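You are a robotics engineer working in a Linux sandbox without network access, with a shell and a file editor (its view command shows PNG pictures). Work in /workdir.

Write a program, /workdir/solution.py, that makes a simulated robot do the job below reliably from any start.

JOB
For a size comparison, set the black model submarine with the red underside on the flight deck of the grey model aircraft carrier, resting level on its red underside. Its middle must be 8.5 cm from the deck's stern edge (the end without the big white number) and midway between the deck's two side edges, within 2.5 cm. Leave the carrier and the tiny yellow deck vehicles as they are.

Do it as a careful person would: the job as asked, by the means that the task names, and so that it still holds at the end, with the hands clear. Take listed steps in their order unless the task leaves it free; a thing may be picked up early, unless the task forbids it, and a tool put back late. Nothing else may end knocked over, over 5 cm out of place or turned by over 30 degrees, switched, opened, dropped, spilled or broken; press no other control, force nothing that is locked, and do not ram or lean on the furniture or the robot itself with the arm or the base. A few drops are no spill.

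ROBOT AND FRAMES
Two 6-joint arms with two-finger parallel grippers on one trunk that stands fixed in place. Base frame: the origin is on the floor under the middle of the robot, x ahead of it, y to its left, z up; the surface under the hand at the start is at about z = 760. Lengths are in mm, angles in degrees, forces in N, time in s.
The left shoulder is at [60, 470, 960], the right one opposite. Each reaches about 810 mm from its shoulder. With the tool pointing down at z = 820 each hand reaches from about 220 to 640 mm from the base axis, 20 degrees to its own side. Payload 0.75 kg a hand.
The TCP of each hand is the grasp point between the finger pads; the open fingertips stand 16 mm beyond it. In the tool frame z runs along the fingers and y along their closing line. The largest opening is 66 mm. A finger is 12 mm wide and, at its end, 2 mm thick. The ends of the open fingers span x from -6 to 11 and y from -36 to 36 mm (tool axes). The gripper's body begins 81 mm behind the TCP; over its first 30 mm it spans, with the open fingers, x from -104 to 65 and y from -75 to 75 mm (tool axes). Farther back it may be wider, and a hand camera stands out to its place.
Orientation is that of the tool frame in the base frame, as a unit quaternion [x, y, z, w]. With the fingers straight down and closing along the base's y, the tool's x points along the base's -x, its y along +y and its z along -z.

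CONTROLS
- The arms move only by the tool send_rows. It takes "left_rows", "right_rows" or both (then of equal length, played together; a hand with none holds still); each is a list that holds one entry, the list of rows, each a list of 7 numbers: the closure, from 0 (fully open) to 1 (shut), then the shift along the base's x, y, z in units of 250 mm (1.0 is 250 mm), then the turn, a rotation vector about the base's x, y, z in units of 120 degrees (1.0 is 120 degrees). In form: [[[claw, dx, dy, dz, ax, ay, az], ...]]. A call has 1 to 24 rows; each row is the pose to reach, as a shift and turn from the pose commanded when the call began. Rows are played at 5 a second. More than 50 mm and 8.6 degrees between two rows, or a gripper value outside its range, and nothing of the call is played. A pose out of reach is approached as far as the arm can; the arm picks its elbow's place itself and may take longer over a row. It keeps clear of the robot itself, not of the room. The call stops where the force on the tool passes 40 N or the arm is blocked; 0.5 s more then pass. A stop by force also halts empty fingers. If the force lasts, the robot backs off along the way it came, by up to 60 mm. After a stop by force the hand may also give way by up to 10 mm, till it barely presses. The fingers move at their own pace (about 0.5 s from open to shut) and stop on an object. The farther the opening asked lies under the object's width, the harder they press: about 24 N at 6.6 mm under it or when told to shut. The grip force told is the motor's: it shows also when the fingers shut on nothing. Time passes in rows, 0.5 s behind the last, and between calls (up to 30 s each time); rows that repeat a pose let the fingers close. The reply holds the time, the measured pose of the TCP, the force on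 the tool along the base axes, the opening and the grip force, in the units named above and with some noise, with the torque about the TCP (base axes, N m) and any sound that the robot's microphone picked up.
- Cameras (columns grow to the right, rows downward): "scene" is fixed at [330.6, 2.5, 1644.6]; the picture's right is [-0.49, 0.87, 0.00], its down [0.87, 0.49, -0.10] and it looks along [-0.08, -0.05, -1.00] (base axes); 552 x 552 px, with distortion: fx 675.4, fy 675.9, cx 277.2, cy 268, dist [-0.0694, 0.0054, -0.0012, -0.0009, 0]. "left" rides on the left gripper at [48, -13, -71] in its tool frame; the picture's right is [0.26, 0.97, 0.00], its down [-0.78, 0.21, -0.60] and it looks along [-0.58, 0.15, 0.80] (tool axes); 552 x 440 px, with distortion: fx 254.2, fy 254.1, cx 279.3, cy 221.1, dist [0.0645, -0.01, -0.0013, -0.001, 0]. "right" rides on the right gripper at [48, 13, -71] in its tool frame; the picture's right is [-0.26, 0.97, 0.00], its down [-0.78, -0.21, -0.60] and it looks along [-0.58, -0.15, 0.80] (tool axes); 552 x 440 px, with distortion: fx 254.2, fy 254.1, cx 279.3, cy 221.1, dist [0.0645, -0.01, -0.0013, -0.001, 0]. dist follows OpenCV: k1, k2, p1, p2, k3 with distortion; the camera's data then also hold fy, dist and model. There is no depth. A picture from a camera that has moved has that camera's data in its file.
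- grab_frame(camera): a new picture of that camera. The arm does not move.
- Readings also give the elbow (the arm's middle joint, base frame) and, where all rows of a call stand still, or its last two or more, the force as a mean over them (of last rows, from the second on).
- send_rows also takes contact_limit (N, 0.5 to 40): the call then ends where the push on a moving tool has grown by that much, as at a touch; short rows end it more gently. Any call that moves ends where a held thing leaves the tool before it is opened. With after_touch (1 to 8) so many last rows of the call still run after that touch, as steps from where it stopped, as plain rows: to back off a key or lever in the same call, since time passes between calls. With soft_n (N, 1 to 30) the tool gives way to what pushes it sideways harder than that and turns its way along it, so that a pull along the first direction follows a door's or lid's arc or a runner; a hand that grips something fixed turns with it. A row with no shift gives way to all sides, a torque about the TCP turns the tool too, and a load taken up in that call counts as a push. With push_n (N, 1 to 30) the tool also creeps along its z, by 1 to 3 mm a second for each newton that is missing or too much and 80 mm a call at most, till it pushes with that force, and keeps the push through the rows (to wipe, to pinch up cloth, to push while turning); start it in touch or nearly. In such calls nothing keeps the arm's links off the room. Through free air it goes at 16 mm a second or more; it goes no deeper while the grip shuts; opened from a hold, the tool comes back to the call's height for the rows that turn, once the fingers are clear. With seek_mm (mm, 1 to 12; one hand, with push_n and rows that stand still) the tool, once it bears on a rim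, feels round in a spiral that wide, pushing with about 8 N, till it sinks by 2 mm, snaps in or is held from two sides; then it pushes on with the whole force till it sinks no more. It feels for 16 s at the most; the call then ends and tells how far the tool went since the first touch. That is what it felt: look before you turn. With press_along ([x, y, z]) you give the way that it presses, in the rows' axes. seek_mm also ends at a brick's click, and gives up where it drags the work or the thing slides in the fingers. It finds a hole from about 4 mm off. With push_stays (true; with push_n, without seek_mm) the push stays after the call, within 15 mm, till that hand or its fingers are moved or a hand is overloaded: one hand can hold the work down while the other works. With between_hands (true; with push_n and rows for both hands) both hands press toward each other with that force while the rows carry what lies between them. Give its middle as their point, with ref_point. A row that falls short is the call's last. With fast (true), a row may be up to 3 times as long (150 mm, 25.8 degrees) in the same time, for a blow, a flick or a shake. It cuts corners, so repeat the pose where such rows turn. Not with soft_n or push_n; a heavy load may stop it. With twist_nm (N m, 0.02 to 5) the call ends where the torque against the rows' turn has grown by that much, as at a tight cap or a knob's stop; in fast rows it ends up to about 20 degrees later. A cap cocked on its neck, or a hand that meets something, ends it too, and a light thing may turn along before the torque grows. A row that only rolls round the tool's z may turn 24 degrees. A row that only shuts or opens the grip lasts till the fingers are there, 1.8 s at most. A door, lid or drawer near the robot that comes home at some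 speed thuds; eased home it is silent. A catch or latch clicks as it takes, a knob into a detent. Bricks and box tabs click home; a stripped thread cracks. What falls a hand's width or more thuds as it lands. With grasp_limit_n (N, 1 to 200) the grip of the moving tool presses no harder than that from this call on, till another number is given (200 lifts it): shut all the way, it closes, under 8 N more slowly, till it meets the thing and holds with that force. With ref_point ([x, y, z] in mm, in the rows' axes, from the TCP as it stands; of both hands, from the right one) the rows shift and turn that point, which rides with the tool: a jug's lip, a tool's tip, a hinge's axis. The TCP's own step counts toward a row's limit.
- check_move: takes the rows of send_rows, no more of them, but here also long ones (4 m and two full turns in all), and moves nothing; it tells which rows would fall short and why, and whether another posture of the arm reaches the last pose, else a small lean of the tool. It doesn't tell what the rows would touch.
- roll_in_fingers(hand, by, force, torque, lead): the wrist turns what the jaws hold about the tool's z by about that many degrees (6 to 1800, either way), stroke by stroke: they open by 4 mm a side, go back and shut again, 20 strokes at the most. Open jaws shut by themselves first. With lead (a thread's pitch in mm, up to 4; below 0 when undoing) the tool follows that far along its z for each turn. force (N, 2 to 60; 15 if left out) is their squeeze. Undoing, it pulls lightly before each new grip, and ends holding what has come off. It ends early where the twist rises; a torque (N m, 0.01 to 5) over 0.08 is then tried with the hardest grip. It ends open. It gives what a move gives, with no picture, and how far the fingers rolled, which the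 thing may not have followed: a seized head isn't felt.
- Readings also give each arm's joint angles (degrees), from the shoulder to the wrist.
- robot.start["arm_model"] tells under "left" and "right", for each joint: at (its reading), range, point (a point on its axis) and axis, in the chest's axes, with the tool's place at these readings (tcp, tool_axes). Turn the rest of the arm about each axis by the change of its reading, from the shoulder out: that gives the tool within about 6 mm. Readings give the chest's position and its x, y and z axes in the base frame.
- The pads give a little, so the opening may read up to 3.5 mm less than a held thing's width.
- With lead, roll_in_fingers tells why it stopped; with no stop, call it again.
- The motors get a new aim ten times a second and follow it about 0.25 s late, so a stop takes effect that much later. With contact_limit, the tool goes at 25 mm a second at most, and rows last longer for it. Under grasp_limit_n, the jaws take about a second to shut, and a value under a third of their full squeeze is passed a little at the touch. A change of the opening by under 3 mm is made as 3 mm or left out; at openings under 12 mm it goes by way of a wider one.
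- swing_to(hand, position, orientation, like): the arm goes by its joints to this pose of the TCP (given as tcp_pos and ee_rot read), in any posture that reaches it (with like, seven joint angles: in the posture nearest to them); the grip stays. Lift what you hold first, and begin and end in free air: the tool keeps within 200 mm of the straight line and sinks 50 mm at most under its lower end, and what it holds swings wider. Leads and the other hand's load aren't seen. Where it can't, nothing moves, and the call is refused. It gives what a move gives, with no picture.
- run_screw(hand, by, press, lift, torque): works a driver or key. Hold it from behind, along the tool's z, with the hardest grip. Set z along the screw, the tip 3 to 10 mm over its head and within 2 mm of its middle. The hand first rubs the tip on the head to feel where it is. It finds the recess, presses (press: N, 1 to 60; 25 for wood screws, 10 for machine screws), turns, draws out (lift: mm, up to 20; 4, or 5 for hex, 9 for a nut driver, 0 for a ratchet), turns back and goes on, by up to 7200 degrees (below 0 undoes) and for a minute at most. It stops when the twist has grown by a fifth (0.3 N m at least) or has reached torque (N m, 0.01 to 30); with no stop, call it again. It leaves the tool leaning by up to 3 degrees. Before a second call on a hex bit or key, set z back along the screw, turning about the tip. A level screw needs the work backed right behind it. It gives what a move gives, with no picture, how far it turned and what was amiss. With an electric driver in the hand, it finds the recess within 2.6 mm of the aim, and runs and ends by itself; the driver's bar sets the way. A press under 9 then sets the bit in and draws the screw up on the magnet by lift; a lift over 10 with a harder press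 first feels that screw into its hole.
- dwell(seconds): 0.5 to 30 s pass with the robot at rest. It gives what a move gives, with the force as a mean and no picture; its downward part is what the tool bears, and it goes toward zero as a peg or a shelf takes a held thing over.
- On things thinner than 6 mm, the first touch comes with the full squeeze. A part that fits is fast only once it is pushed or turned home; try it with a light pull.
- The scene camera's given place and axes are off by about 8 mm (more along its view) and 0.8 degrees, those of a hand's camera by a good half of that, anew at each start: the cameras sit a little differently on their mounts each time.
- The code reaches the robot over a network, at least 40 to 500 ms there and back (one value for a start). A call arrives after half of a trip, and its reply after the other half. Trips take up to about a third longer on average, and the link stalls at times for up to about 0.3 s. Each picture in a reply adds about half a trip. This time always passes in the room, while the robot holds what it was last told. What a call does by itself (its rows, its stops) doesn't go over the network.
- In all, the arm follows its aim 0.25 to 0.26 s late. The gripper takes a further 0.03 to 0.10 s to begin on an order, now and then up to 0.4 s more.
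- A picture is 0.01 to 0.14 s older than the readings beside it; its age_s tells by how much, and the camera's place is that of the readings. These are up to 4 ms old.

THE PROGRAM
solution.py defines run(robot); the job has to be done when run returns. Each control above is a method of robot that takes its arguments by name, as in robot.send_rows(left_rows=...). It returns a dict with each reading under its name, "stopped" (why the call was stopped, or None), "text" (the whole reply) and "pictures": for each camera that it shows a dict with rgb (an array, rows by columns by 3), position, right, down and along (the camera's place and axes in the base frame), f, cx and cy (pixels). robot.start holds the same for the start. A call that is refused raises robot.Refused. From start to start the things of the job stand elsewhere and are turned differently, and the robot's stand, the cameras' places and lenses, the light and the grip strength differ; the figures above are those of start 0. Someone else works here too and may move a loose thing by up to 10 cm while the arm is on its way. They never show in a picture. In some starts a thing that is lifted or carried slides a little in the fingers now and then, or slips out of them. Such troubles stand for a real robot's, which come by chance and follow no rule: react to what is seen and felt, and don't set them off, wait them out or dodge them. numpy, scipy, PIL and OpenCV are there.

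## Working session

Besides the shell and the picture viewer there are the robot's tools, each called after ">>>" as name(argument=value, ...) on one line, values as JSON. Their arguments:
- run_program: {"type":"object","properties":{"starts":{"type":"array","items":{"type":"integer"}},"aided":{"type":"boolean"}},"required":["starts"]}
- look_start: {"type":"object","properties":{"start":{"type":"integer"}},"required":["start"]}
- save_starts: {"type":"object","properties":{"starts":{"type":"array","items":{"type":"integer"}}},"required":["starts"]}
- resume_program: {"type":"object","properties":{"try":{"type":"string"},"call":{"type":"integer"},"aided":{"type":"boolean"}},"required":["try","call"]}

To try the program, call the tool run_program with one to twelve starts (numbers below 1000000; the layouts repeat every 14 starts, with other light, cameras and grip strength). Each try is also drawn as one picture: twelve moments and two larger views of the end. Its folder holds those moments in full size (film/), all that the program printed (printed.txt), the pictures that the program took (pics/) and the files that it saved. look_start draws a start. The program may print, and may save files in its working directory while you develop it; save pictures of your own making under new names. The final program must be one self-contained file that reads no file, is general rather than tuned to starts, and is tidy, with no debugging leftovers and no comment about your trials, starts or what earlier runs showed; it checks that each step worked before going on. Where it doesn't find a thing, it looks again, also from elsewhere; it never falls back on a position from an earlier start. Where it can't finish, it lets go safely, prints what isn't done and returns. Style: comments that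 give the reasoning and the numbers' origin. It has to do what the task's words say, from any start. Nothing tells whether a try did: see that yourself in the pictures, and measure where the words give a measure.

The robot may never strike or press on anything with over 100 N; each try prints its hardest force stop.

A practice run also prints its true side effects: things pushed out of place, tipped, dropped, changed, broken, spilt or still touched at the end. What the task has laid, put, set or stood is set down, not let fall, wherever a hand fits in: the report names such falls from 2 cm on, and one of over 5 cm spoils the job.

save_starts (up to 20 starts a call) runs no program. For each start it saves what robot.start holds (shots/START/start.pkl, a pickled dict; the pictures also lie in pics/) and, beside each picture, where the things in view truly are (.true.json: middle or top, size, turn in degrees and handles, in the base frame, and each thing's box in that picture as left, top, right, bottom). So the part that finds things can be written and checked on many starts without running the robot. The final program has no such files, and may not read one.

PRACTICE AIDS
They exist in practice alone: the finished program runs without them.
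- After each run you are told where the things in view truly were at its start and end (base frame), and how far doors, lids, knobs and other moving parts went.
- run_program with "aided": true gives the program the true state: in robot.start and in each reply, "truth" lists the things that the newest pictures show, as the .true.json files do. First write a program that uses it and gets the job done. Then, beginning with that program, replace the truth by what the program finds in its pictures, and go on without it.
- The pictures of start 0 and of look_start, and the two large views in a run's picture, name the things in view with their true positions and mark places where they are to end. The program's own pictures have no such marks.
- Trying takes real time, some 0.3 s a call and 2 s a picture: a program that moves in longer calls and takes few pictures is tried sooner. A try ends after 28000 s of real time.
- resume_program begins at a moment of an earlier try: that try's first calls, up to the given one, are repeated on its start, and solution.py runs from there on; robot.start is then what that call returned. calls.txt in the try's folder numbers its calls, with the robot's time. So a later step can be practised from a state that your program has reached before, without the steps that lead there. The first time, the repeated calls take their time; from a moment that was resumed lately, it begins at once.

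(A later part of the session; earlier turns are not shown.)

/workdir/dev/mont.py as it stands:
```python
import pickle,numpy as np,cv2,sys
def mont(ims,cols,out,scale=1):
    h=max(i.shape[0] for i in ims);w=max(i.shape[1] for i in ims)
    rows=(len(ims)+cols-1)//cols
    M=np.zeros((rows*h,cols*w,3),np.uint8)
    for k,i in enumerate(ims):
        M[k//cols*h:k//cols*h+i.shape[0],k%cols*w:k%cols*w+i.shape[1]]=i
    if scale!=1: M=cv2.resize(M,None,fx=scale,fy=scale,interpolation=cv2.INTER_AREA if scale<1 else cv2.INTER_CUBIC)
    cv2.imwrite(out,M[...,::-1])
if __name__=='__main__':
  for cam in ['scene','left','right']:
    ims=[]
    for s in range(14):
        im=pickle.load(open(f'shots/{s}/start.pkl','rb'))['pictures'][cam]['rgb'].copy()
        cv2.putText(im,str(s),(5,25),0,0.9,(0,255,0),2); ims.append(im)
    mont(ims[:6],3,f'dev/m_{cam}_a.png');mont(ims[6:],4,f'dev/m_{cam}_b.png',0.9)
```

View /workdir/dev/m_scene_a.png

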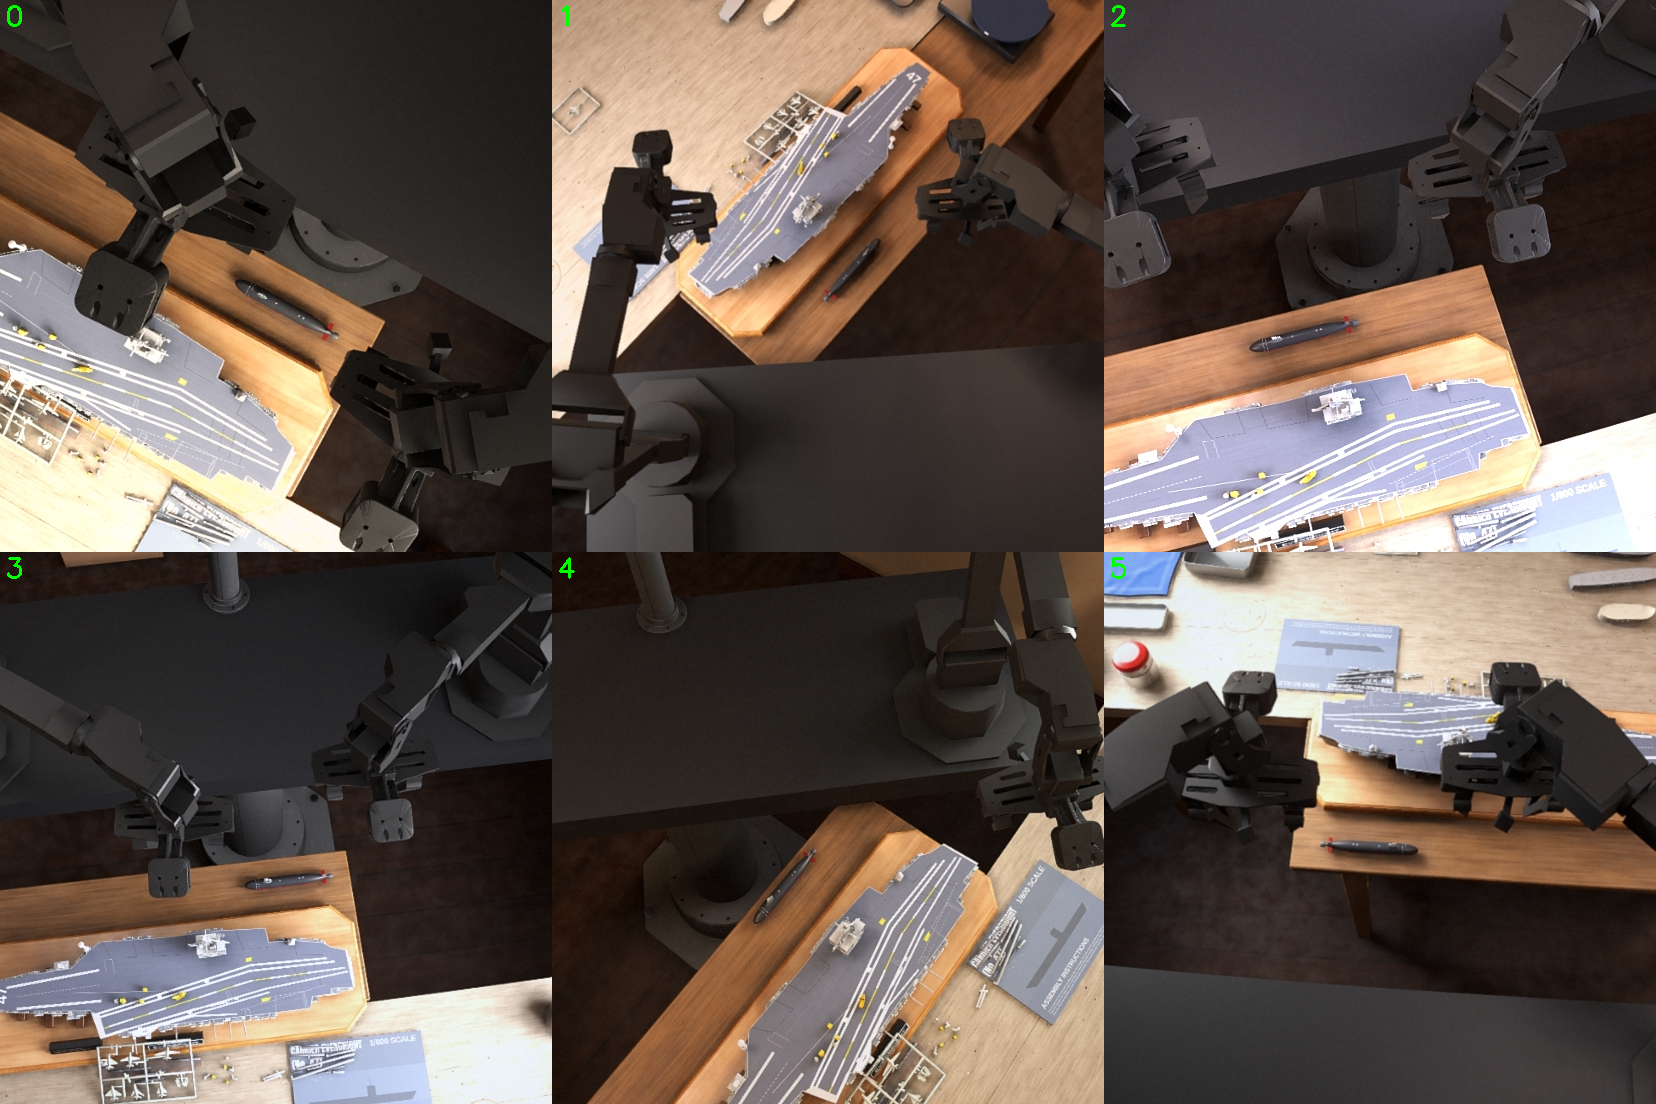

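View /workdir/dev/m_scene_b.png

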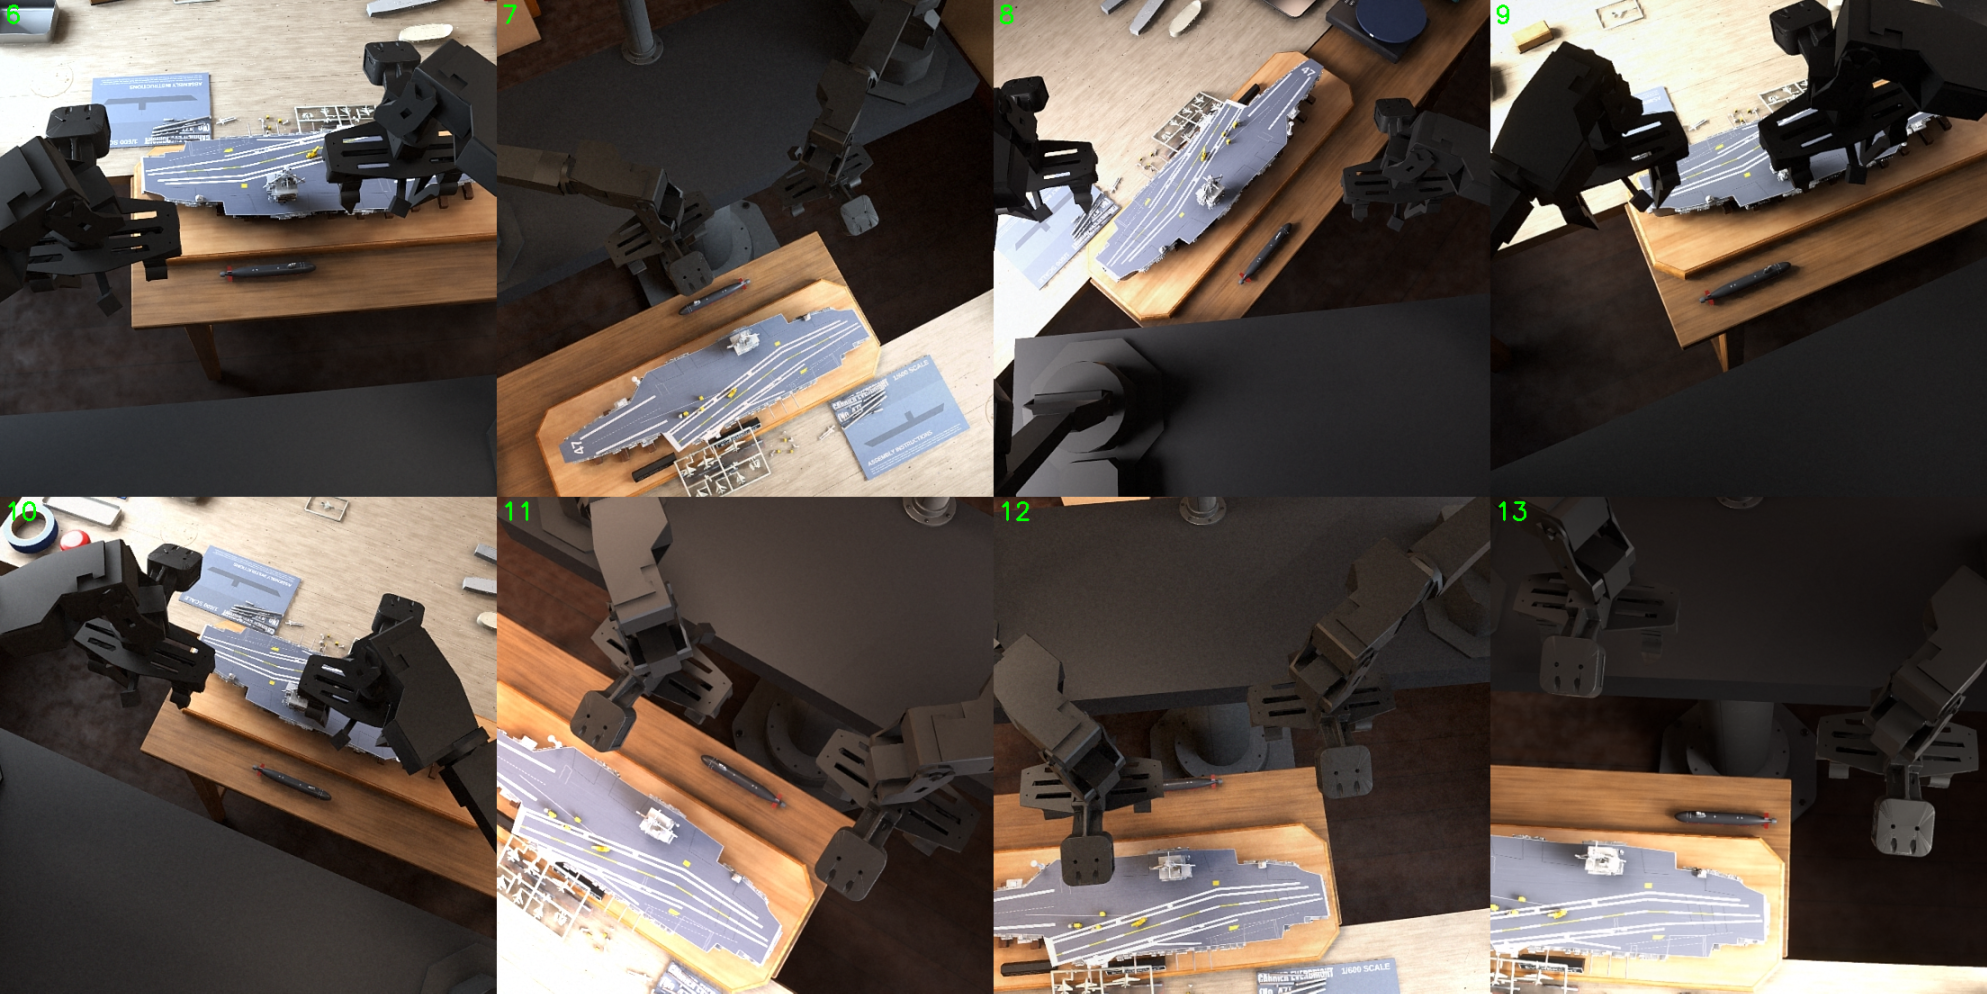

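View /workdir/dev/m_right_a.png

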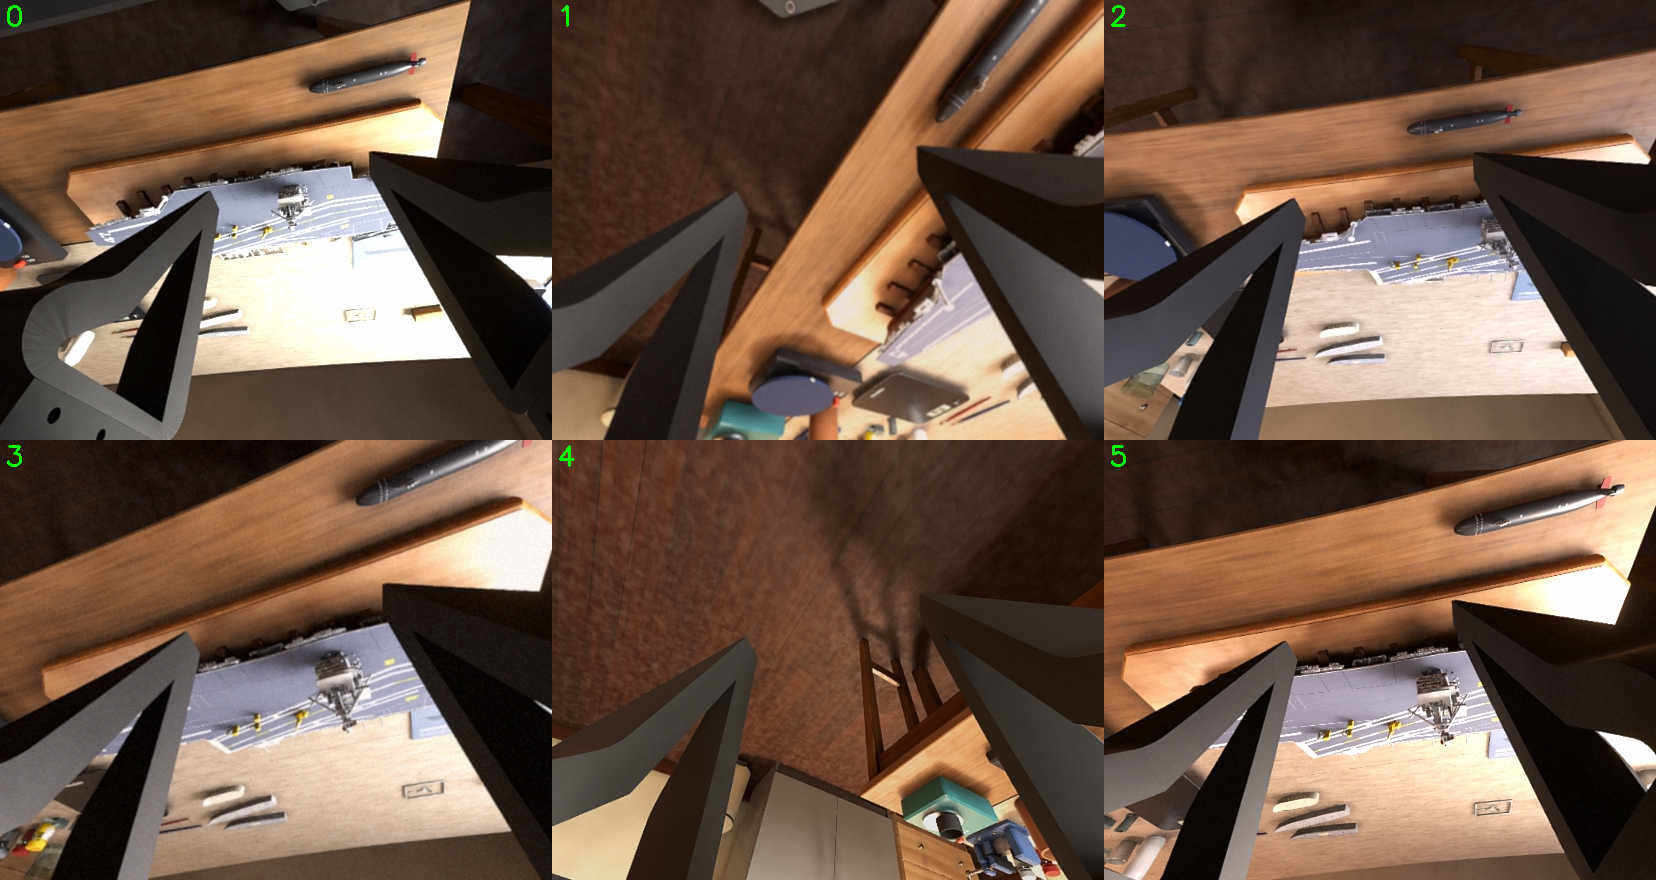

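```bash
cd /workdir; python3 - <<'E'
import json,pickle,numpy as np
for s in range(20):
    d={}
    for c in ['scene','left','right']:
        t=json.load(open(f'/workdir/shots/{s}/pics/000_{c}.true.json'))
        for o in t['things']:
            d[o['name']]=o
    st=pickle.load(open(f'/workdir/shots/{s}/start.pkl','rb'))
    p=st['pictures']
    print(s,d.get('aft flight deck'),d.get('model aircraft carrier',{}).get('centre'), d.get('tiny crash crane',{}).get('centre'),p['scene']['f'],p['scene']['rgb'].shape,p['left']['f'],p['left']['rgb'].shape,st['chest position'], st['arm_model']['left']['point'][1])
print(d.keys())
E
```

```text
0 {'name': 'aft flight deck', 'top': [462.0, -15.0, 842.0], 'size': [170.0, 60.0], 'yaw': 90.0} [464.0, -204.0, 856.0] [477.0, -188.0, 852.0] 675.4 (552, 552, 3) 254.2 (440, 552, 3) [0.0, -0.0, 960.1] [60.0, 470.0, 0.0]
1 {'name': 'aft flight deck', 'top': [373.0, 351.0, 842.0], 'size': [170.0, 60.0], 'yaw': 135.0} None None 701.1 (552, 552, 3) 254.2 (440, 552, 3) [-0.0, -0.1, 960.0] [60.0, 470.0, 0.0]
2 {'name': 'aft flight deck', 'top': [562.0, -15.0, 842.0], 'size': [170.0, 60.0], 'yaw': 90.0} [564.0, -204.0, 856.0] [577.0, -188.0, 852.0] 625.8 (552, 552, 3) 254.2 (440, 552, 3) [0.1, 0.1, 960.0] [60.0, 470.0, 0.0]
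3 {'name': 'aft flight deck', 'top': [512.0, 35.0, 842.0], 'size': [170.0, 60.0], 'yaw': 90.0} [514.0, -154.0, 856.0] [527.0, -138.0, 852.0] 701.1 (552, 552, 3) 254.2 (440, 552, 3) [0.1, 0.0, 960.0] [60.0, 470.0, 0.0]
4 {'name': 'aft flight deck', 'top': [373.0, 351.0, 842.0], 'size': [170.0, 60.0], 'yaw': 135.0} None None 701.1 (552, 552, 3) 254.2 (440, 552, 3) [0.1, 0.1, 960.0] [60.0, 470.0, 0.0]
5 {'name': 'aft flight deck', 'top': [562.0, -15.0, 842.0], 'size': [170.0, 60.0], 'yaw': 90.0} [564.0, -204.0, 856.0] [577.0, -188.0, 852.0] 570.8 (552, 552, 3) 254.2 (440, 552, 3) [-0.0, 0.0, 960.0] [60.0, 470.0, 0.0]
6 {'name': 'aft flight deck', 'top': [512.0, -15.0, 842.0], 'size': [170.0, 60.0], 'yaw': 90.0} [514.0, -204.0, 856.0] [527.0, -188.0, 852.0] 620.7 (552, 552, 3) 254.2 (440, 552, 3) [-0.0, 0.1, 960.0] [60.0, 470.0, 0.0]
7 {'name': 'aft flight deck', 'top': [512.0, 35.0, 842.0], 'size': [170.0, 60.0], 'yaw': 90.0} [514.0, -154.0, 856.0] [527.0, -138.0, 852.0] 701.1 (552, 552, 3) 254.2 (440, 552, 3) [0.0, -0.1, 960.0] [60.0, 470.0, 0.0]
8 {'name': 'aft flight deck', 'top': [337.0, 387.0, 842.0], 'size': [170.0, 60.0], 'yaw': 135.0} None [470.0, 274.0, 852.0] 554.1 (552, 552, 3) 254.2 (440, 552, 3) [-0.1, 0.1, 960.2] [60.0, 470.0, 0.0]
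9 {'name': 'aft flight deck', 'top': [462.0, -15.0, 842.0], 'size': [170.0, 60.0], 'yaw': 90.0} [464.0, -204.0, 856.0] [477.0, -188.0, 852.0] 649.3 (552, 552, 3) 254.2 (440, 552, 3) [-0.2, -0.0, 960.1] [60.0, 470.0, 0.0]
10 {'name': 'aft flight deck', 'top': [462.0, 85.0, 842.0], 'size': [170.0, 60.0], 'yaw': 90.0} [464.0, -104.0, 856.0] [477.0, -88.0, 852.0] 542.4 (552, 552, 3) 254.2 (440, 552, 3) [-0.1, -0.0, 959.9] [60.0, 470.0, 0.0]
11 {'name': 'aft flight deck', 'top': [512.0, 35.0, 842.0], 'size': [170.0, 60.0], 'yaw': 90.0} [514.0, -154.0, 856.0] [527.0, -138.0, 852.0] 633.1 (552, 552, 3) 254.2 (440, 552, 3) [-0.1, -0.0, 960.0] [60.0, 470.0, 0.0]
12 {'name': 'aft flight deck', 'top': [512.0, 35.0, 842.0], 'size': [170.0, 60.0], 'yaw': 90.0} [514.0, -154.0, 856.0] [527.0, -138.0, 852.0] 580.1 (552, 552, 3) 254.2 (440, 552, 3) [0.0, 0.1, 959.9] [60.0, 470.0, 0.0]
13 {'name': 'aft flight deck', 'top': [512.0, -15.0, 842.0], 'size': [170.0, 60.0], 'yaw': 90.0} [514.0, -204.0, 856.0] [527.0, -188.0, 852.0] 644.2 (552, 552, 3) 254.2 (440, 552, 3) [0.1, 0.1, 959.9] [60.0, 470.0, 0.0]
14 {'name': 'aft flight deck', 'top': [462.0, -15.0, 842.0], 'size': [170.0, 60.0], 'yaw': 90.0} [464.0, -204.0, 856.0] [477.0, -188.0, 852.0] 599.0 (552, 552, 3) 254.2 (440, 552, 3) [-0.1, -0.0, 960.0] [60.0, 470.0, 0.0]
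15 {'name': 'aft flight deck', 'top': [373.0, 351.0, 842.0], 'size': [170.0, 60.0], 'yaw': 135.0} [508.0, 219.0, 856.0] [506.0, 239.0, 852.0] 576.4 (552, 552, 3) 254.2 (440, 552, 3) [-0.0, -0.0, 959.9] [60.0, 470.0, 0.0]
16 {'name': 'aft flight deck', 'top': [562.0, -15.0, 842.0], 'size': [170.0, 60.0], 'yaw': 90.0} [564.0, -204.0, 856.0] [577.0, -188.0, 852.0] 594.7 (552, 552, 3) 254.2 (440, 552, 3) [0.0, -0.0, 959.9] [60.0, 470.0, 0.0]
17 {'name': 'aft flight deck', 'top': [512.0, 35.0, 842.0], 'size': [170.0, 60.0], 'yaw': 90.0} [514.0, -154.0, 856.0] [527.0, -138.0, 852.0] 694.9 (552, 552, 3) 254.2 (440, 552, 3) [0.1, -0.0, 960.0] [60.0, 470.0, 0.0]
18 {'name': 'aft flight deck', 'top': [373.0, 351.0, 842.0], 'size': [170.0, 60.0], 'yaw': 135.0} None None 518.3 (552, 552, 3) 254.2 (440, 552, 3) [0.1, 0.1, 959.9] [60.0, 470.0, 0.0]
19 {'name': 'aft flight deck', 'top': [562.0, -15.0, 842.0], 'size': [170.0, 60.0], 'yaw': 90.0} [564.0, -204.0, 856.0] [577.0, -188.0, 852.0] 584.8 (552, 552, 3) 254.2 (440, 552, 3) [0.0, -0.1, 960.3] [60.0, 470.0, 0.0]
dict_keys(['model submarine', 'aft flight deck', 'tiny tow tractor', 'model aircraft carrier', 'tiny crash crane', 'tiny fire truck', 'sprue stub', 'wooden display base', 'tiny wide-winged bomber', 'tiny swept-wing attack jet', 'dark runner with a middle pin', 'history plaque', 'tiny mid-size delta jet', 'aircraft sprue'])
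```

>>> look_start(start=7)

```text
t: 0.0
left_tcp_pos: [337.1, 109.3, 1015.7]
left_ee_rot: [0.001, 1.0, 0.005, -0.003]
left_contact_force: [-0.5, 0.2, -0.3]
left_moment: [-0.01, -0.02, -0.01]
left_grip_width: 65.9
left_gripper_force: 0.0
left_joint angles: [52.5, 19.7, 0.0, 71.6, 0.0, 89.4, 52.3]
left_elbow: [156.2, 345.1, 1222.0]
right_tcp_pos: [322.8, -145.5, 1056.1]
right_ee_rot: [-0.001, 1.0, -0.005, -0.004]
right_contact_force: [-0.8, -0.7, -0.4]
right_moment: [0.02, 0.0, -0.01]
right_grip_width: 65.9
right_gripper_force: 0.1
right_joint angles: [51.0, 12.0, 0.0, 75.1, 0.1, 93.7, 50.8]
right_elbow: [136.0, -376.1, 1241.2]
chest position: [0.0, -0.1, 960.0]
chest axes: [[1.0, 0.0, 0.0], [0.0, 1.0, 0.0], [0.0, 0.0, 1.0]]
pictures: runs/002_start7/pics/000_scene.png, runs/002_start7/pics/000_right.png, runs/002_start7/pics/000_left.png
```

```bash
cd /workdir; python3 - <<'E'
import cv2
im=cv2.imread('runs/002_start7/pics/000_scene.png')
cv2.imwrite('dev/t.png',cv2.resize(im[240:552,0:552],None,fx=3,fy=3,interpolation=cv2.INTER_CUBIC))
import pickle
im=pickle.load(open('shots/2/start.pkl','rb'))['pictures']['scene']['rgb'][...,::-1]
cv2.imwrite('dev/t2.png',cv2.resize(im[280:552,0:480],None,fx=3.5,fy=3.5,interpolation=cv2.INTER_CUBIC))
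E
```

```text
(no output)
```

View /workdir/dev/t.png

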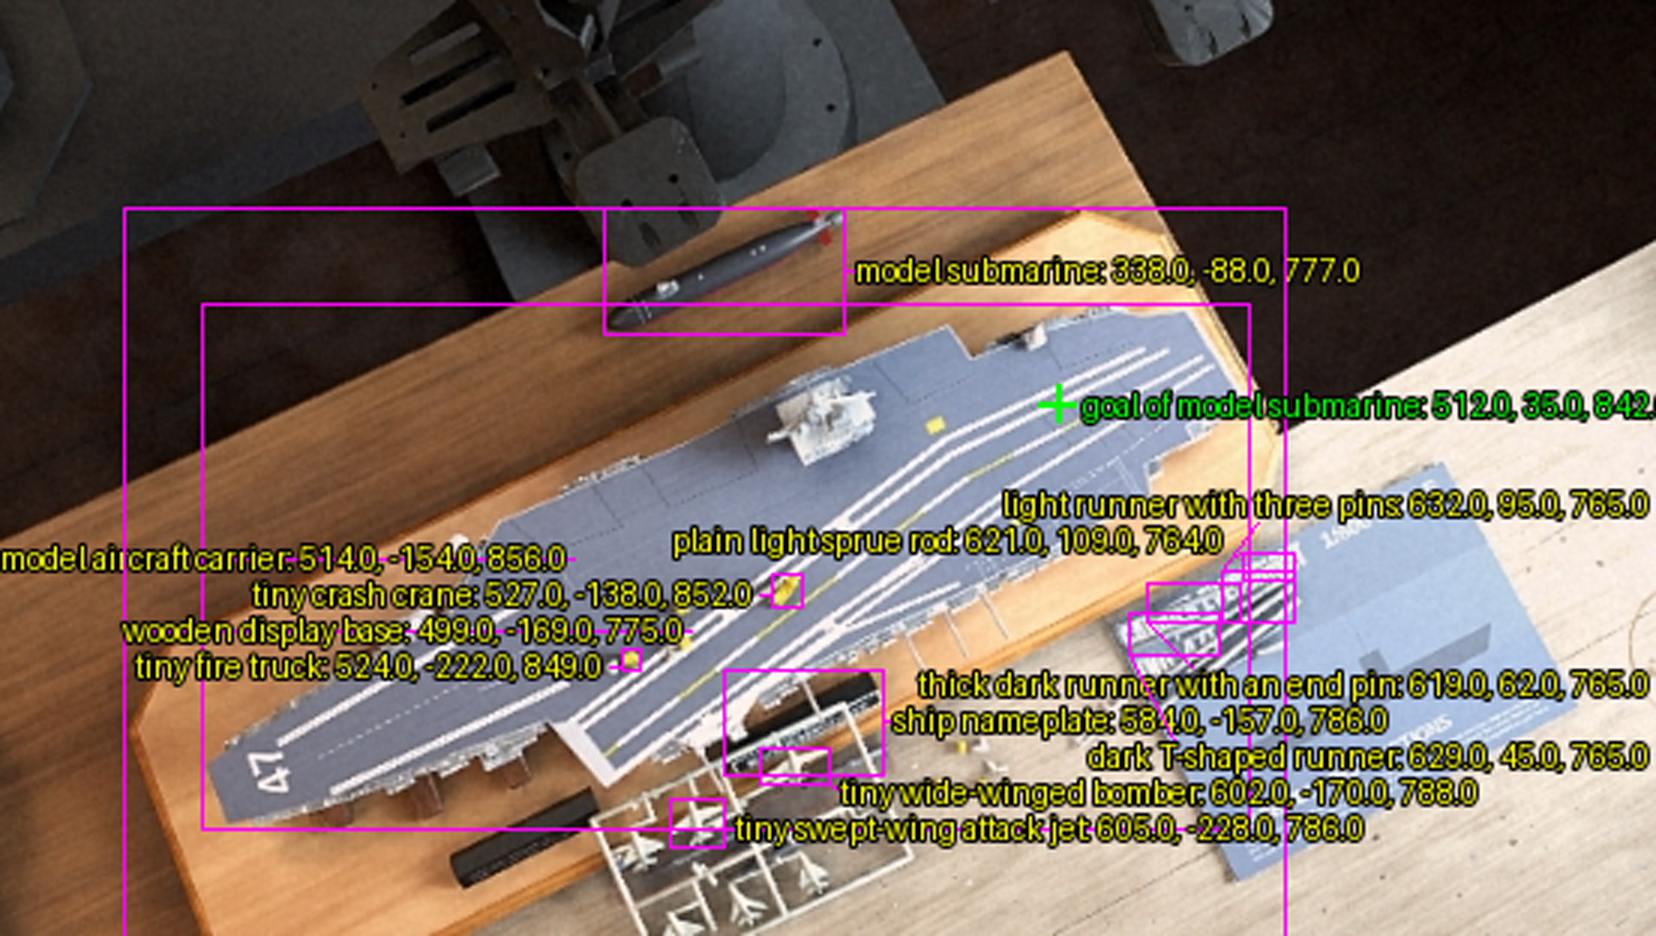

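View /workdir/dev/t2.png

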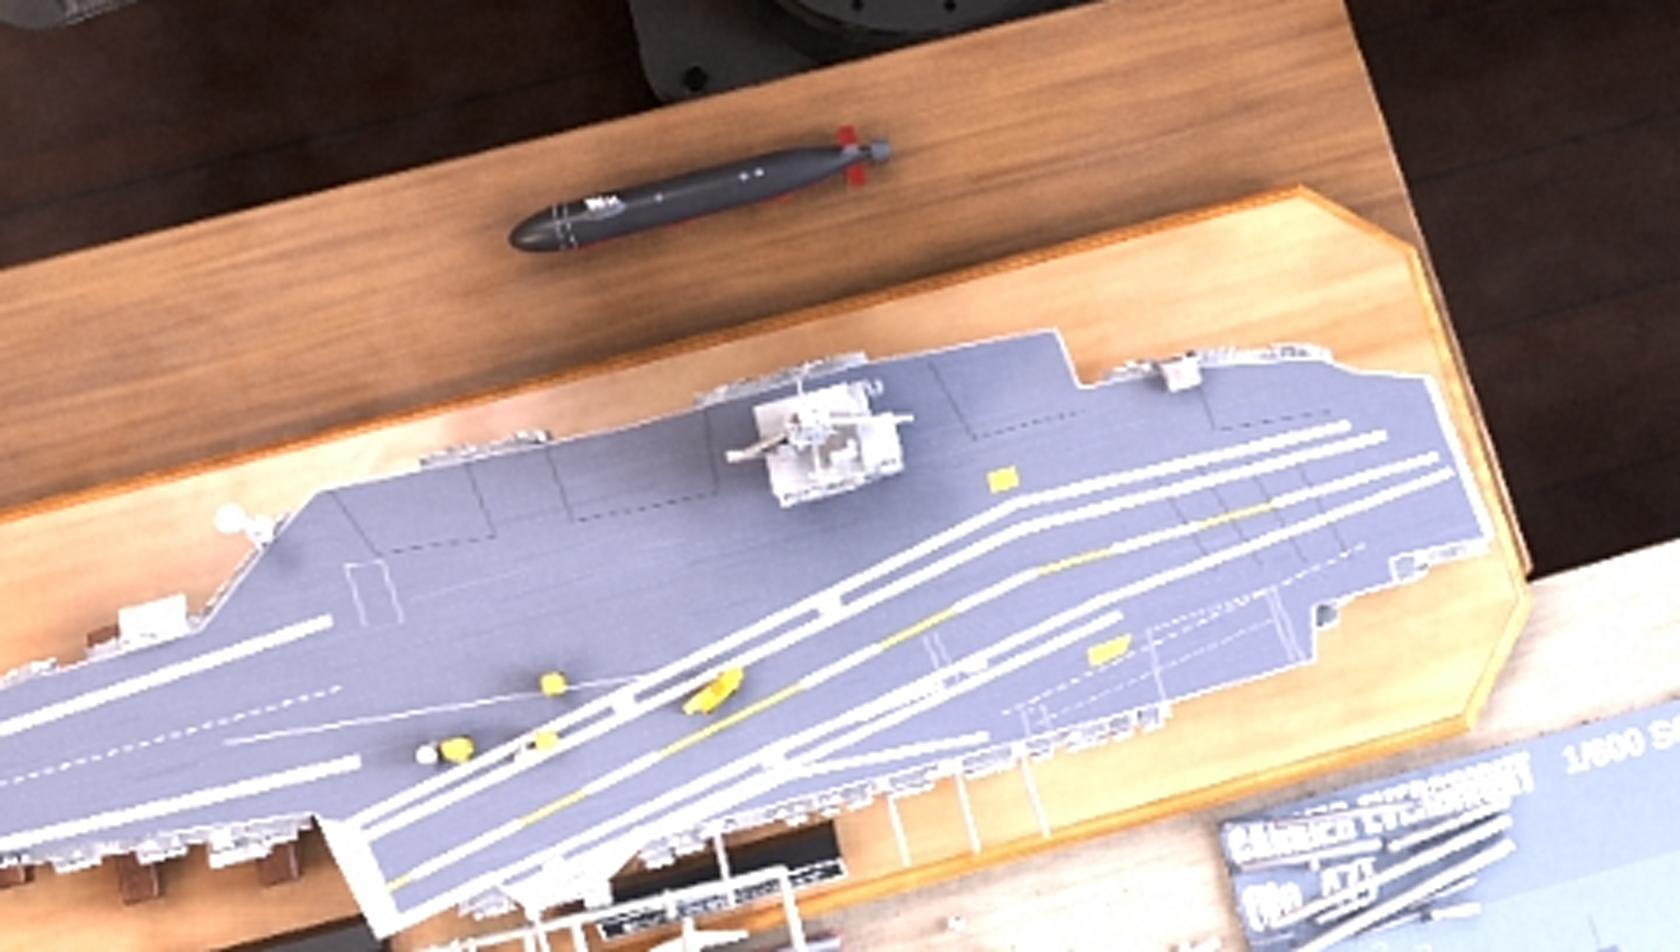

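```bash
cd /workdir; cat > dev/kin.py <<'E'
import numpy as np,pickle
from scipy.spatial.transform import Rotation as Rot
from scipy.optimize import least_squares
st=pickle.load(open('/workdir/shots/0/start.pkl','rb'))
class Arm:
    def __init__(s,st,h):
        m=st['arm_model'][h]; s.idx=[0,1,3,4,5,6]
        s.at=np.array(m['at'])[s.idx]; s.rng=np.array(m['range'])[s.idx]
        c=np.array(st['chest position'])
        s.pt=np.array(m['point'])[s.idx]+c; s.ax=np.array(m['axis'])[s.idx]; s.ax/=np.linalg.norm(s.ax,axis=1)[:,None]
        s.tcp=np.array(m['tcp'])+c; s.R=np.array(m['tool_axes']).T
    def fk(s,q):
        R=np.eye(3);t=np.zeros(3)
        for a,p,d in zip(s.ax,s.pt,np.radians(q-s.at)):
            r=Rot.from_rotvec(a*d).as_matrix(); t=t+R@(p-r@p); R=R@r
        return R@s.tcp+t,R@s.R
    def ik(s,p,R,q0=None):
        def f(q):
            a,b=s.fk(q); return np.r_[a-p,200*Rot.from_matrix(b@R.T).as_rotvec()]
        r=least_squares(f,s.at if q0 is None else q0,bounds=(s.rng[:,0],s.rng[:,1]))
        return r.x,np.linalg.norm(r.fun)
def tool(yaw,pitch,roll):
    # yaw: heading of tool +x; pitch>0: wrist leans to tool -x ; roll about heading
    x=np.array([1,0,0.]);R0=np.array([[1,0,0],[0,-1,0],[0,0,-1.]])
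    return Rot.from_euler('z',yaw,degrees=True).as_matrix()@Rot.from_euler('x',roll,degrees=True).as_matrix()@Rot.from_euler('y',-pitch,degrees=True).as_matrix()@R0
if __name__=='__main__':
    L=Arm(st,'left');Rr=Arm(st,'right')
    print(np.linalg.norm(L.pt[2]-L.pt[1]),np.linalg.norm(L.pt[4]-L.pt[2]),np.linalg.norm(L.tcp-L.pt[4]))
    print(tool(-90,35,10).round(2))
    for p in [(562,-15,857),(562,-15,900),(512,-15,857),(512,35,857),(462,-15,857),(391,-162,775),(371,-109,775),(300,-76,775),(346,49,775)]:
        for a,b in [(35,0),(35,10),(35,15),(30,20),(20,0),(0,0)]:
            R=tool(-90,a,b);q,e=L.ik(np.array(p),R,np.array([45,40,60,-30,80,120.]))
            w=np.array(p)-200*R[:,2]
            print(p,a,b,q.round(),round(e,1),np.linalg.norm(w-L.pt[1]).round())
E
python3 dev/kin.py
```

```text
305.8935926102409 299.9778658501324 199.71564785965074
[[-0.1  -0.98  0.14]
 [-0.82 -0.   -0.57]
 [ 0.56 -0.17 -0.81]]
(562, -15, 857) 35 0 [ 37.  70.  18.  29.  69. 122.] 15.9 627.0
(562, -15, 857) 35 10 [ 38.  69.  20.  24.  63. 119.] 0.0 604.0
(562, -15, 857) 35 15 [ 39.  62.  35.  23.  52. 115.] 0.0 593.0
(562, -15, 857) 30 20 [ 41.  60.  38.  14.  49. 120.] 0.0 590.0
(562, -15, 857) 20 0 [ 40.  70.  15.  15.  75. 129.] 37.2 658.0
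(562, -15, 857) 0 0 [ 44.  70.  13.   0.  83. 134.] 70.0 705.0
(562, -15, 900) 35 0 [ 37.  70.  11.  28.  74. 126.] 19.0 632.0
(562, -15, 900) 35 10 [ 38.  69.  11.  23.  70. 123.] 2.7 610.0
(562, -15, 900) 35 15 [ 39.  60.  29.  22.  59. 118.] 0.0 598.0
(562, -15, 900) 30 20 [ 41.  58.  32.  13.  56. 122.] 0.0 596.0
(562, -15, 900) 20 0 [ 40.  68.  11.  15.  79. 131.] 41.7 665.0
(562, -15, 900) 0 0 [ 44.  67.  11.   0.  86. 134.] 75.1 712.0
(512, -15, 857) 35 0 [ 39.  59.  40.  30.  61. 119.] 0.0 587.0
(512, -15, 857) 35 10 [ 41.  52.  53.  28.  47. 114.] 0.0 566.0
(512, -15, 857) 35 15 [ 42.  50.  59.  26.  40. 112.] 0.0 555.0
(512, -15, 857) 30 20 [ 44.  49.  59.  14.  38. 120.] 0.0 553.0
(512, -15, 857) 20 0 [ 43.  70.  13.  15.  81. 133.] 10.4 621.0
(512, -15, 857) 0 0 [ 47.  70.  12.   0.  89. 137.] 45.3 670.0
(512, 35, 857) 35 0 [ 35.  50.  57.  34.  56. 110.] 0.0 557.0
(512, 35, 857) 35 10 [ 37.  45.  68.  33.  43. 104.] 0.0 534.0
(512, 35, 857) 35 15 [ 38.  43.  72.  33.  37. 102.] 0.0 523.0
(512, 35, 857) 30 20 [ 40.  42.  73.  20.  33. 111.] 0.0 520.0
(512, 35, 857) 20 0 [ 39.  57.  39.  16.  72. 126.] 0.0 588.0
(512, 35, 857) 0 0 [ 44.  70.  11.   0.  95. 134.] 20.4 635.0
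(462, -15, 857) 35 0 [ 43.  48.  61.  33.  51. 116.] 0.0 550.0
(462, -15, 857) 35 10 [ 45.  44.  69.  30.  39. 113.] 0.0 529.0
(462, -15, 857) 35 15 [ 46.  42.  73.  28.  32. 112.] 0.0 519.0
(462, -15, 857) 30 20 [ 48.  41.  73.  13.  31. 124.] 0.0 519.0
(462, -15, 857) 20 0 [ 46.  56.  41.  15.  69. 132.] 0.0 585.0
(462, -15, 857) 0 0 [ 50.  70.  11.   0.  94. 140.] 22.2 637.0
(391, -162, 775) 35 0 [ 58.  70.  33.  24.  46. 136.] 15.5 614.0
(391, -162, 775) 35 10 [ 60.  70.  34.  14.  41. 139.] 4.4 600.0
(391, -162, 775) 35 15 [ 61.  70.  35.   9.  38. 141.] 0.0 593.0
(391, -162, 775) 30 20 [ 63.  70.  33.  -3.  41. 149.] 2.7 598.0
(391, -162, 775) 20 0 [ 60.  70.  29.  11.  56. 146.] 40.7 654.0
(391, -162, 775) 0 0 [ 62.  70.  26.   0.  68. 152.] 80.6 714.0
(371, -109, 775) 35 0 [ 56.  59.  56.  31.  39. 126.] 0.0 559.0
(371, -109, 775) 35 10 [ 59.  55.  63.  22.  28. 129.] 0.0 544.0
(371, -109, 775) 35 15 [ 60.  54.  66.  16.  23. 133.] 0.0 537.0
(371, -109, 775) 30 20 [ 62.  55.  64.  -4.  25. 150.] 0.0 542.0
(371, -109, 775) 20 0 [ 59.  69.  30.  11.  64. 145.] 0.0 598.0
(371, -109, 775) 0 0 [ 62.  70.  26.   0.  76. 152.] 40.1 657.0
(300, -76, 775) 35 0 [ 61.  46.  82.  40.  26. 118.] 0.0 494.0
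(300, -76, 775) 35 10 [ 64.  45.  86.  28.  15. 126.] 0.0 481.0
(300, -76, 775) 35 15 [ 65.  44.  88.  15.  11. 137.] 0.0 475.0
(300, -76, 775) 30 20 [ 68.  45.  86. -19.  15. 170.] 0.0 482.0
(300, -76, 775) 20 0 [ 63.  51.  67.  13.  45. 146.] 0.0 535.0
(300, -76, 775) 0 0 [ 66.  67.  31.   0.  81. 156.] 0.0 597.0
(346, 49, 775) 35 0 [ 47.  36. 104.  62.  26.  83.] 0.0 420.0
(346, 49, 775) 35 10 [ 50.  34. 108.  76.  16.  66.] 0.0 401.0
(346, 49, 775) 35 15 [ 52.  34. 110.  93.  11.  47.] 0.0 392.0
(346, 49, 775) 30 20 [ 55.  33. 110.  68.   3.  72.] 0.0 394.0
(346, 49, 775) 20 0 [ 51.  37.  94.  22.  35. 124.] 0.0 454.0
(346, 49, 775) 0 0 [ 56.  45.  77.   0.  58. 146.] 0.0 509.0
```

```bash
cd /workdir; cat > dev/lib0.py <<'E'
import numpy as np, pickle, cv2
from scipy.spatial.transform import Rotation as Rot
def tool(yaw,pitch,roll):
    R0=np.diag([1.,-1,-1])
    return Rot.from_euler('ZXY',[yaw,roll,-pitch],degrees=True).as_matrix()@R0
class H:
    def __init__(s,robot): s.r=robot; s.last=robot.start; s.log=[]; s.claw={'left':0.,'right':0.}
    def pose(s,h): return np.array(s.last[h+'_tcp_pos']),Rot.from_quat(s.last[h+'_ee_rot']).as_matrix()
    def move(s,h,p,R,step=30,astep=6,**kw):
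        p0,R0=s.pose(h); d=np.array(p)-p0; w=Rot.from_matrix(R@R0.T).as_rotvec(degrees=True)
        n=int(max(1,np.ceil(np.linalg.norm(d)/step),np.ceil(np.linalg.norm(w)/astep)))
        m=int(np.ceil(n/22)); k=int(np.ceil(n/m))
        for _ in range(m):
            rows=[[s.claw[h],*(d/m*min(i,k)/k/250),*(w/m*min(i,k)/k/120)] for i in range(1,k+3)]
            s.last=s.r.send_rows(**{h+'_rows':[rows]},**kw)
            if s.last['stopped']: print('stopped',s.last['stopped']); break
        p1,R1=s.pose(h)
        print(h,'to',np.round(p),'err',(p1-p).round(1),Rot.from_matrix(R1@R.T).as_rotvec(degrees=True).round(1),'F',s.last[h+'_contact_force'],'q',s.last[h+'_joint angles'],'t',s.last['t'],list(s.last.get('pictures',{})))
    def grip(s,h,c,**kw):
        s.claw[h]=c; s.last=s.r.send_rows(**{h+'_rows':[[[c,0,0,0,0,0,0]]*4]},**kw); print('grip',s.last[h+'_grip_width'],s.last[h+'_gripper_force'])
    def snap(s,cam,tag):
        r=s.r.grab_frame(camera=cam); 
        s.log.append(dict(tag=tag,cam=cam,pic=r['pictures'][cam],read={k:v for k,v in s.last.items() if k not in('pictures','text')},truth=r.get('truth')))
        pickle.dump(s.log,open('log.pkl','wb')); return r
def thing(t,n):
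    t=t['things'] if isinstance(t,dict) else t
    return next((o for o in t if o['name']==n),None)
E
cat > dev/e1.py <<'E'
def run(robot):
    h=H(robot); T=robot.start['truth']
    sub=thing(T,'model submarine'); deck=thing(T,'aft flight deck')
    for hand,sg in (('right',-1),('left',1)):
        h.move(hand,[300,sg*560,1080],tool(180,0,0))
    print(h.last['text'])
    r=h.snap('scene','park'); print(r['text']); print(r.keys())
    yaw=sub['yaw']+180
    R=tool(yaw,30,0); c=np.array(sub['centre'])
    h.move('left',c+[0,40,250],R);h.snap('left','s250')
    h.move('left',c+[0,0,150],R);h.snap('left','s150')
    h.move('left',c+[0,0,80],R);h.snap('left','s80')
    h.move('left',c+[0,0,40],R);h.snap('left','s40'); h.snap('scene','s40')
    h.move('left',c+[0,0,190],R)
    g=np.array(deck['top'])
    R=tool(yaw,35,5)
    h.move('left',g+[0,0,130],R);h.snap('left','d130')
    h.move('left',g+[0,0,80],R);h.snap('left','d80')
    h.move('left',g+[0,0,40],R);h.snap('left','d40'); h.snap('scene','d40')
    h.move('left',g+[0,0,150],R)
    h.move('left',g+[-20,-130,190],R);h.snap('left','i190')
E
cat dev/lib0.py dev/e1.py > solution.py
```

```text
(no output)
```

>>> run_program(starts=[0], aided=true)

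```text
start 0: the program ran to its end; ended at 35 s after 23 calls; force stops 0; side effects: none; picture: runs/003_start0/film.png
truly, at the start (base frame, mm): model submarine middle [299.0, -15.0, 777.0], turned 90.0 degrees; aft flight deck top [462.0, -15.0, 842.0], turned 90.0 degrees; tiny crash crane middle [477.0, -188.0, 852.0], turned 90.0 degrees; model aircraft carrier middle [464.0, -204.0, 856.0], turned 90.0 degrees; tiny tow tractor middle [461.0, -238.0, 847.0], turned 90.0 degrees; tiny tow tractor middle [478.0, -244.0, 847.0], turned 90.0 degrees; plain light sprue rod middle [571.0, 59.0, 764.0], turned 90.0 degrees; sprue stub middle [480.0, -252.0, 844.0], turned 90.0 degrees; tiny fire truck middle [474.0, -272.0, 849.0], turned 90.0 degrees; sprue stub middle [472.0, -282.0, 848.0], turned 90.0 degrees; thick dark runner with an end pin middle [569.0, 12.0, 765.0], turned 90.0 degrees; light runner with three pins middle [582.0, 45.0, 765.0], turned 90.0 degrees; short dark pinned offcut middle [563.0, -25.0, 764.0], turned 90.0 degrees; dark T-shaped runner middle [579.0, -5.0, 765.0], turned 90.0 degrees; very thin light sprue rod middle [586.0, 6.0, 764.0], turned 90.0 degrees; long light runner with a short branch middle [592.0, 20.0, 765.0], turned 90.0 degrees
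truly, at the end (base frame, mm): model submarine middle [266.0, -78.0, 777.0], turned 89.0 degrees; aft flight deck top [462.0, -15.0, 842.0], turned 90.0 degrees; tiny crash crane middle [477.0, -188.0, 852.0], turned 90.0 degrees; model aircraft carrier middle [464.0, -204.0, 856.0], turned 90.0 degrees; tiny tow tractor middle [461.0, -238.0, 847.0], turned 90.0 degrees; tiny tow tractor middle [478.0, -244.0, 847.0], turned 90.0 degrees; sprue stub middle [480.0, -252.0, 844.0], turned 90.0 degrees; tiny fire truck middle [474.0, -272.0, 849.0], turned 90.0 degrees; sprue stub middle [472.0, -282.0, 848.0], turned 90.0 degrees; ship nameplate middle [534.0, -207.0, 786.0], turned 90.0 degrees; short dark pinned offcut middle [563.0, -25.0, 764.0], turned 90.0 degrees; wooden display base middle [449.0, -219.0, 775.0], turned 90.0 degrees; tiny wide-winged bomber middle [552.0, -220.0, 788.0], turned 90.0 degrees; dark T-shaped runner middle [579.0, -5.0, 765.0], turned 90.0 degrees; thick dark runner with an end pin middle [569.0, 12.0, 765.0], turned 90.0 degrees; sprue stub middle [586.0, -127.0, 762.0], turned 90.0 degrees
truly, parts that move: turntable platter turns from 0 (shut) to 360 (open) degrees: -0 at the start, -0 to -0 on the way, -0 at the end; turntable switch slides from 0 (shut) to 10 (open) mm: 0 at the start, 0 to 0 on the way, 0 at the end
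4.3, -8.5] q [-21.8, -19.6, 0.0, 105.4, 1.1, 94.9, -21.7] t 4.1 []
left to [ 300  560 1080] err [-1.6 -3.8  3.5] [-0.9 -0.3 -0.2] F [-9.3, -4.8, -9.2] q [-20.7, -19.9, 0.0, 105.9, 1.0, 93.9, -20.9] t 8.5 []
t: 8.5
left_tcp_pos: [298.4, 556.2, 1083.5]
left_ee_rot: [0.002, 1.0, -0.008, 0.003]
left_contact_force: [-9.3, -4.8, -9.2]
left_mean force: [-9.54, -3.62, -9.03]
left_moment: [0.19, -0.34, 0.05]
left_grip_width: 66.1
left_gripper_force: 0.0
left_joint angles: [-20.7, -19.9, 0.0, 105.9, 1.0, 93.9, -20.9]
left_elbow: [17.0, 454.1, 1261.8]
right_tcp_pos: [296.4, -560.6, 1085.9]
right_ee_rot: [0.001, 1.0, 0.01, 0.0]
right_contact_force: [-7.3, 5.0, -5.2]
right_mean force: [-7.56, 3.89, -5.17]
right_moment: [0.0, 0.26, -0.04]
right_grip_width: 66.1
right_gripper_force: 0.0
right_joint angles: [-21.9, -19.6, 0.0, 105.2, 1.1, 94.9, -21.7]
right_elbow: [18.9, -453.1, 1263.1]
left joints allow a turn about the tool's z of: [150.0, -190.0]
chest position: [0.0, -0.0, 960.1]
chest axes: [[1.0, 0.0, 0.0], [0.0, 1.0, 0.0], [0.0, 0.0, 1.0]]
taken
dict_keys(['stopped', 'text', 'taken', 'truth', 'pictures'])
left to [ 299.   25. 1027.] err [ 1.2  4.9 -2.2] [ 1.6  0.6 -0.1] F [-7.5, 14.6, -3.9] q [55.0, 12.6, 0.0, 84.9, 18.8, 60.1, 138.9] t 13.7 []
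left to [299. -15. 927.] err [ 2.2 -1.8  2. ] [-0.1 -0.3  0.4] F [2.1, -2.7, 6.0] q [58.2, 23.7, 0.0, 87.6, 21.7, 44.3, 136.1] t 16.2 []
left to [299. -15. 857.] err [-2.  -1.1  2.9] [-0.5  0.1 -0.4] F [1.5, -2.3, 6.9] q [58.3, 29.3, 0.0, 93.1, 28.5, 34.4, 127.4] t 18.4 []
left to [299. -15. 817.] err [-0.5  1.4  0.5] [-0.1  0.1 -0. ] F [2.8, -1.7, 5.2] q [58.1, 33.8, 0.0, 94.6, 32.7, 29.5, 122.4] t 20.5 []
left to [299. -15. 967.] err [ -0.8   4.6 -29. ] [2.3 1.3 0.1] F [-1.0, 0.9, -8.5] q [58.0, 23.2, 0.0, 85.7, 20.3, 49.3, 138.1] t 23.5 []
left to [462. -15. 972.] err [ 1.9 -2.1 18.1] [-1.6 -0.7 -0.2] F [-13.5, 12.5, -1.3] q [43.5, 38.9, 0.0, 52.4, 25.7, 60.9, 124.5] t 25.9 []
left to [462. -15. 922.] err [ 1.5 -0.4  7.9] [-0.3 -0.5  0.4] F [3.7, -2.9, 5.4] q [43.7, 40.7, 0.0, 60.1, 27.0, 52.9, 120.9] t 28.1 []
left to [462. -15. 882.] err [-0.5 -0.5 -0.7] [ 0.1  0.2 -0. ] F [-2.6, 2.4, 4.7] q [43.7, 43.9, 0.0, 63.7, 29.7, 47.9, 116.8] t 30.3 []
left to [462. -15. 992.] err [  0.   -1.9 -32. ] [1.7 1.9 0.1] F [-0.8, 1.5, -8.3] q [43.9, 42.0, 0.0, 51.2, 24.1, 62.7, 126.3] t 33.3 []
left to [ 442. -145. 1032.] err [  8.7  74.9 -15.9] [-0.7 -0.7  0.1] F [-5.7, 7.0, 1.1] q [48.5, 56.5, 0.0, 13.8, 19.4, 79.1, 138.3] t 34.8 []
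```

```bash
cd /workdir; ls runs/003_start0 runs/003_start0/pics | head -50; cat > dev/showlog.py <<'E'
import sys,pickle,cv2;sys.path.insert(0,'/workdir/dev')
from mont import mont
L=pickle.load(open(sys.argv[1],'rb'));ims=[]
sel=sys.argv[3:] 
for i,e in enumerate(L):
    if sel and str(i) not in sel: continue
    im=e['pic']['rgb'].copy();cv2.putText(im,f"{i} {e['tag']}",(5,20),0,0.6,(0,255,0),2);ims.append(im)
mont(ims,int(sys.argv[2]),'/workdir/dev/t.png')
E
python3 dev/showlog.py runs/003_start0/log.pkl 4
```

```text
runs/003_start0:
calls.txt
film
film.png
log.pkl
pics
printed.txt
solution.py

runs/003_start0/pics:
000_left.json
000_left.png
000_right.json
000_right.png
000_scene.json
000_scene.png
004_scene.json
004_scene.png
006_left.json
006_left.png
009_left.json
009_left.png
011_left.json
011_left.png
014_left.json
014_left.png
015_scene.json
015_scene.png
018_left.json
018_left.png
021_left.json
021_left.png
023_left.json
023_left.png
024_scene.json
024_scene.png
027_left.json
027_left.png
```

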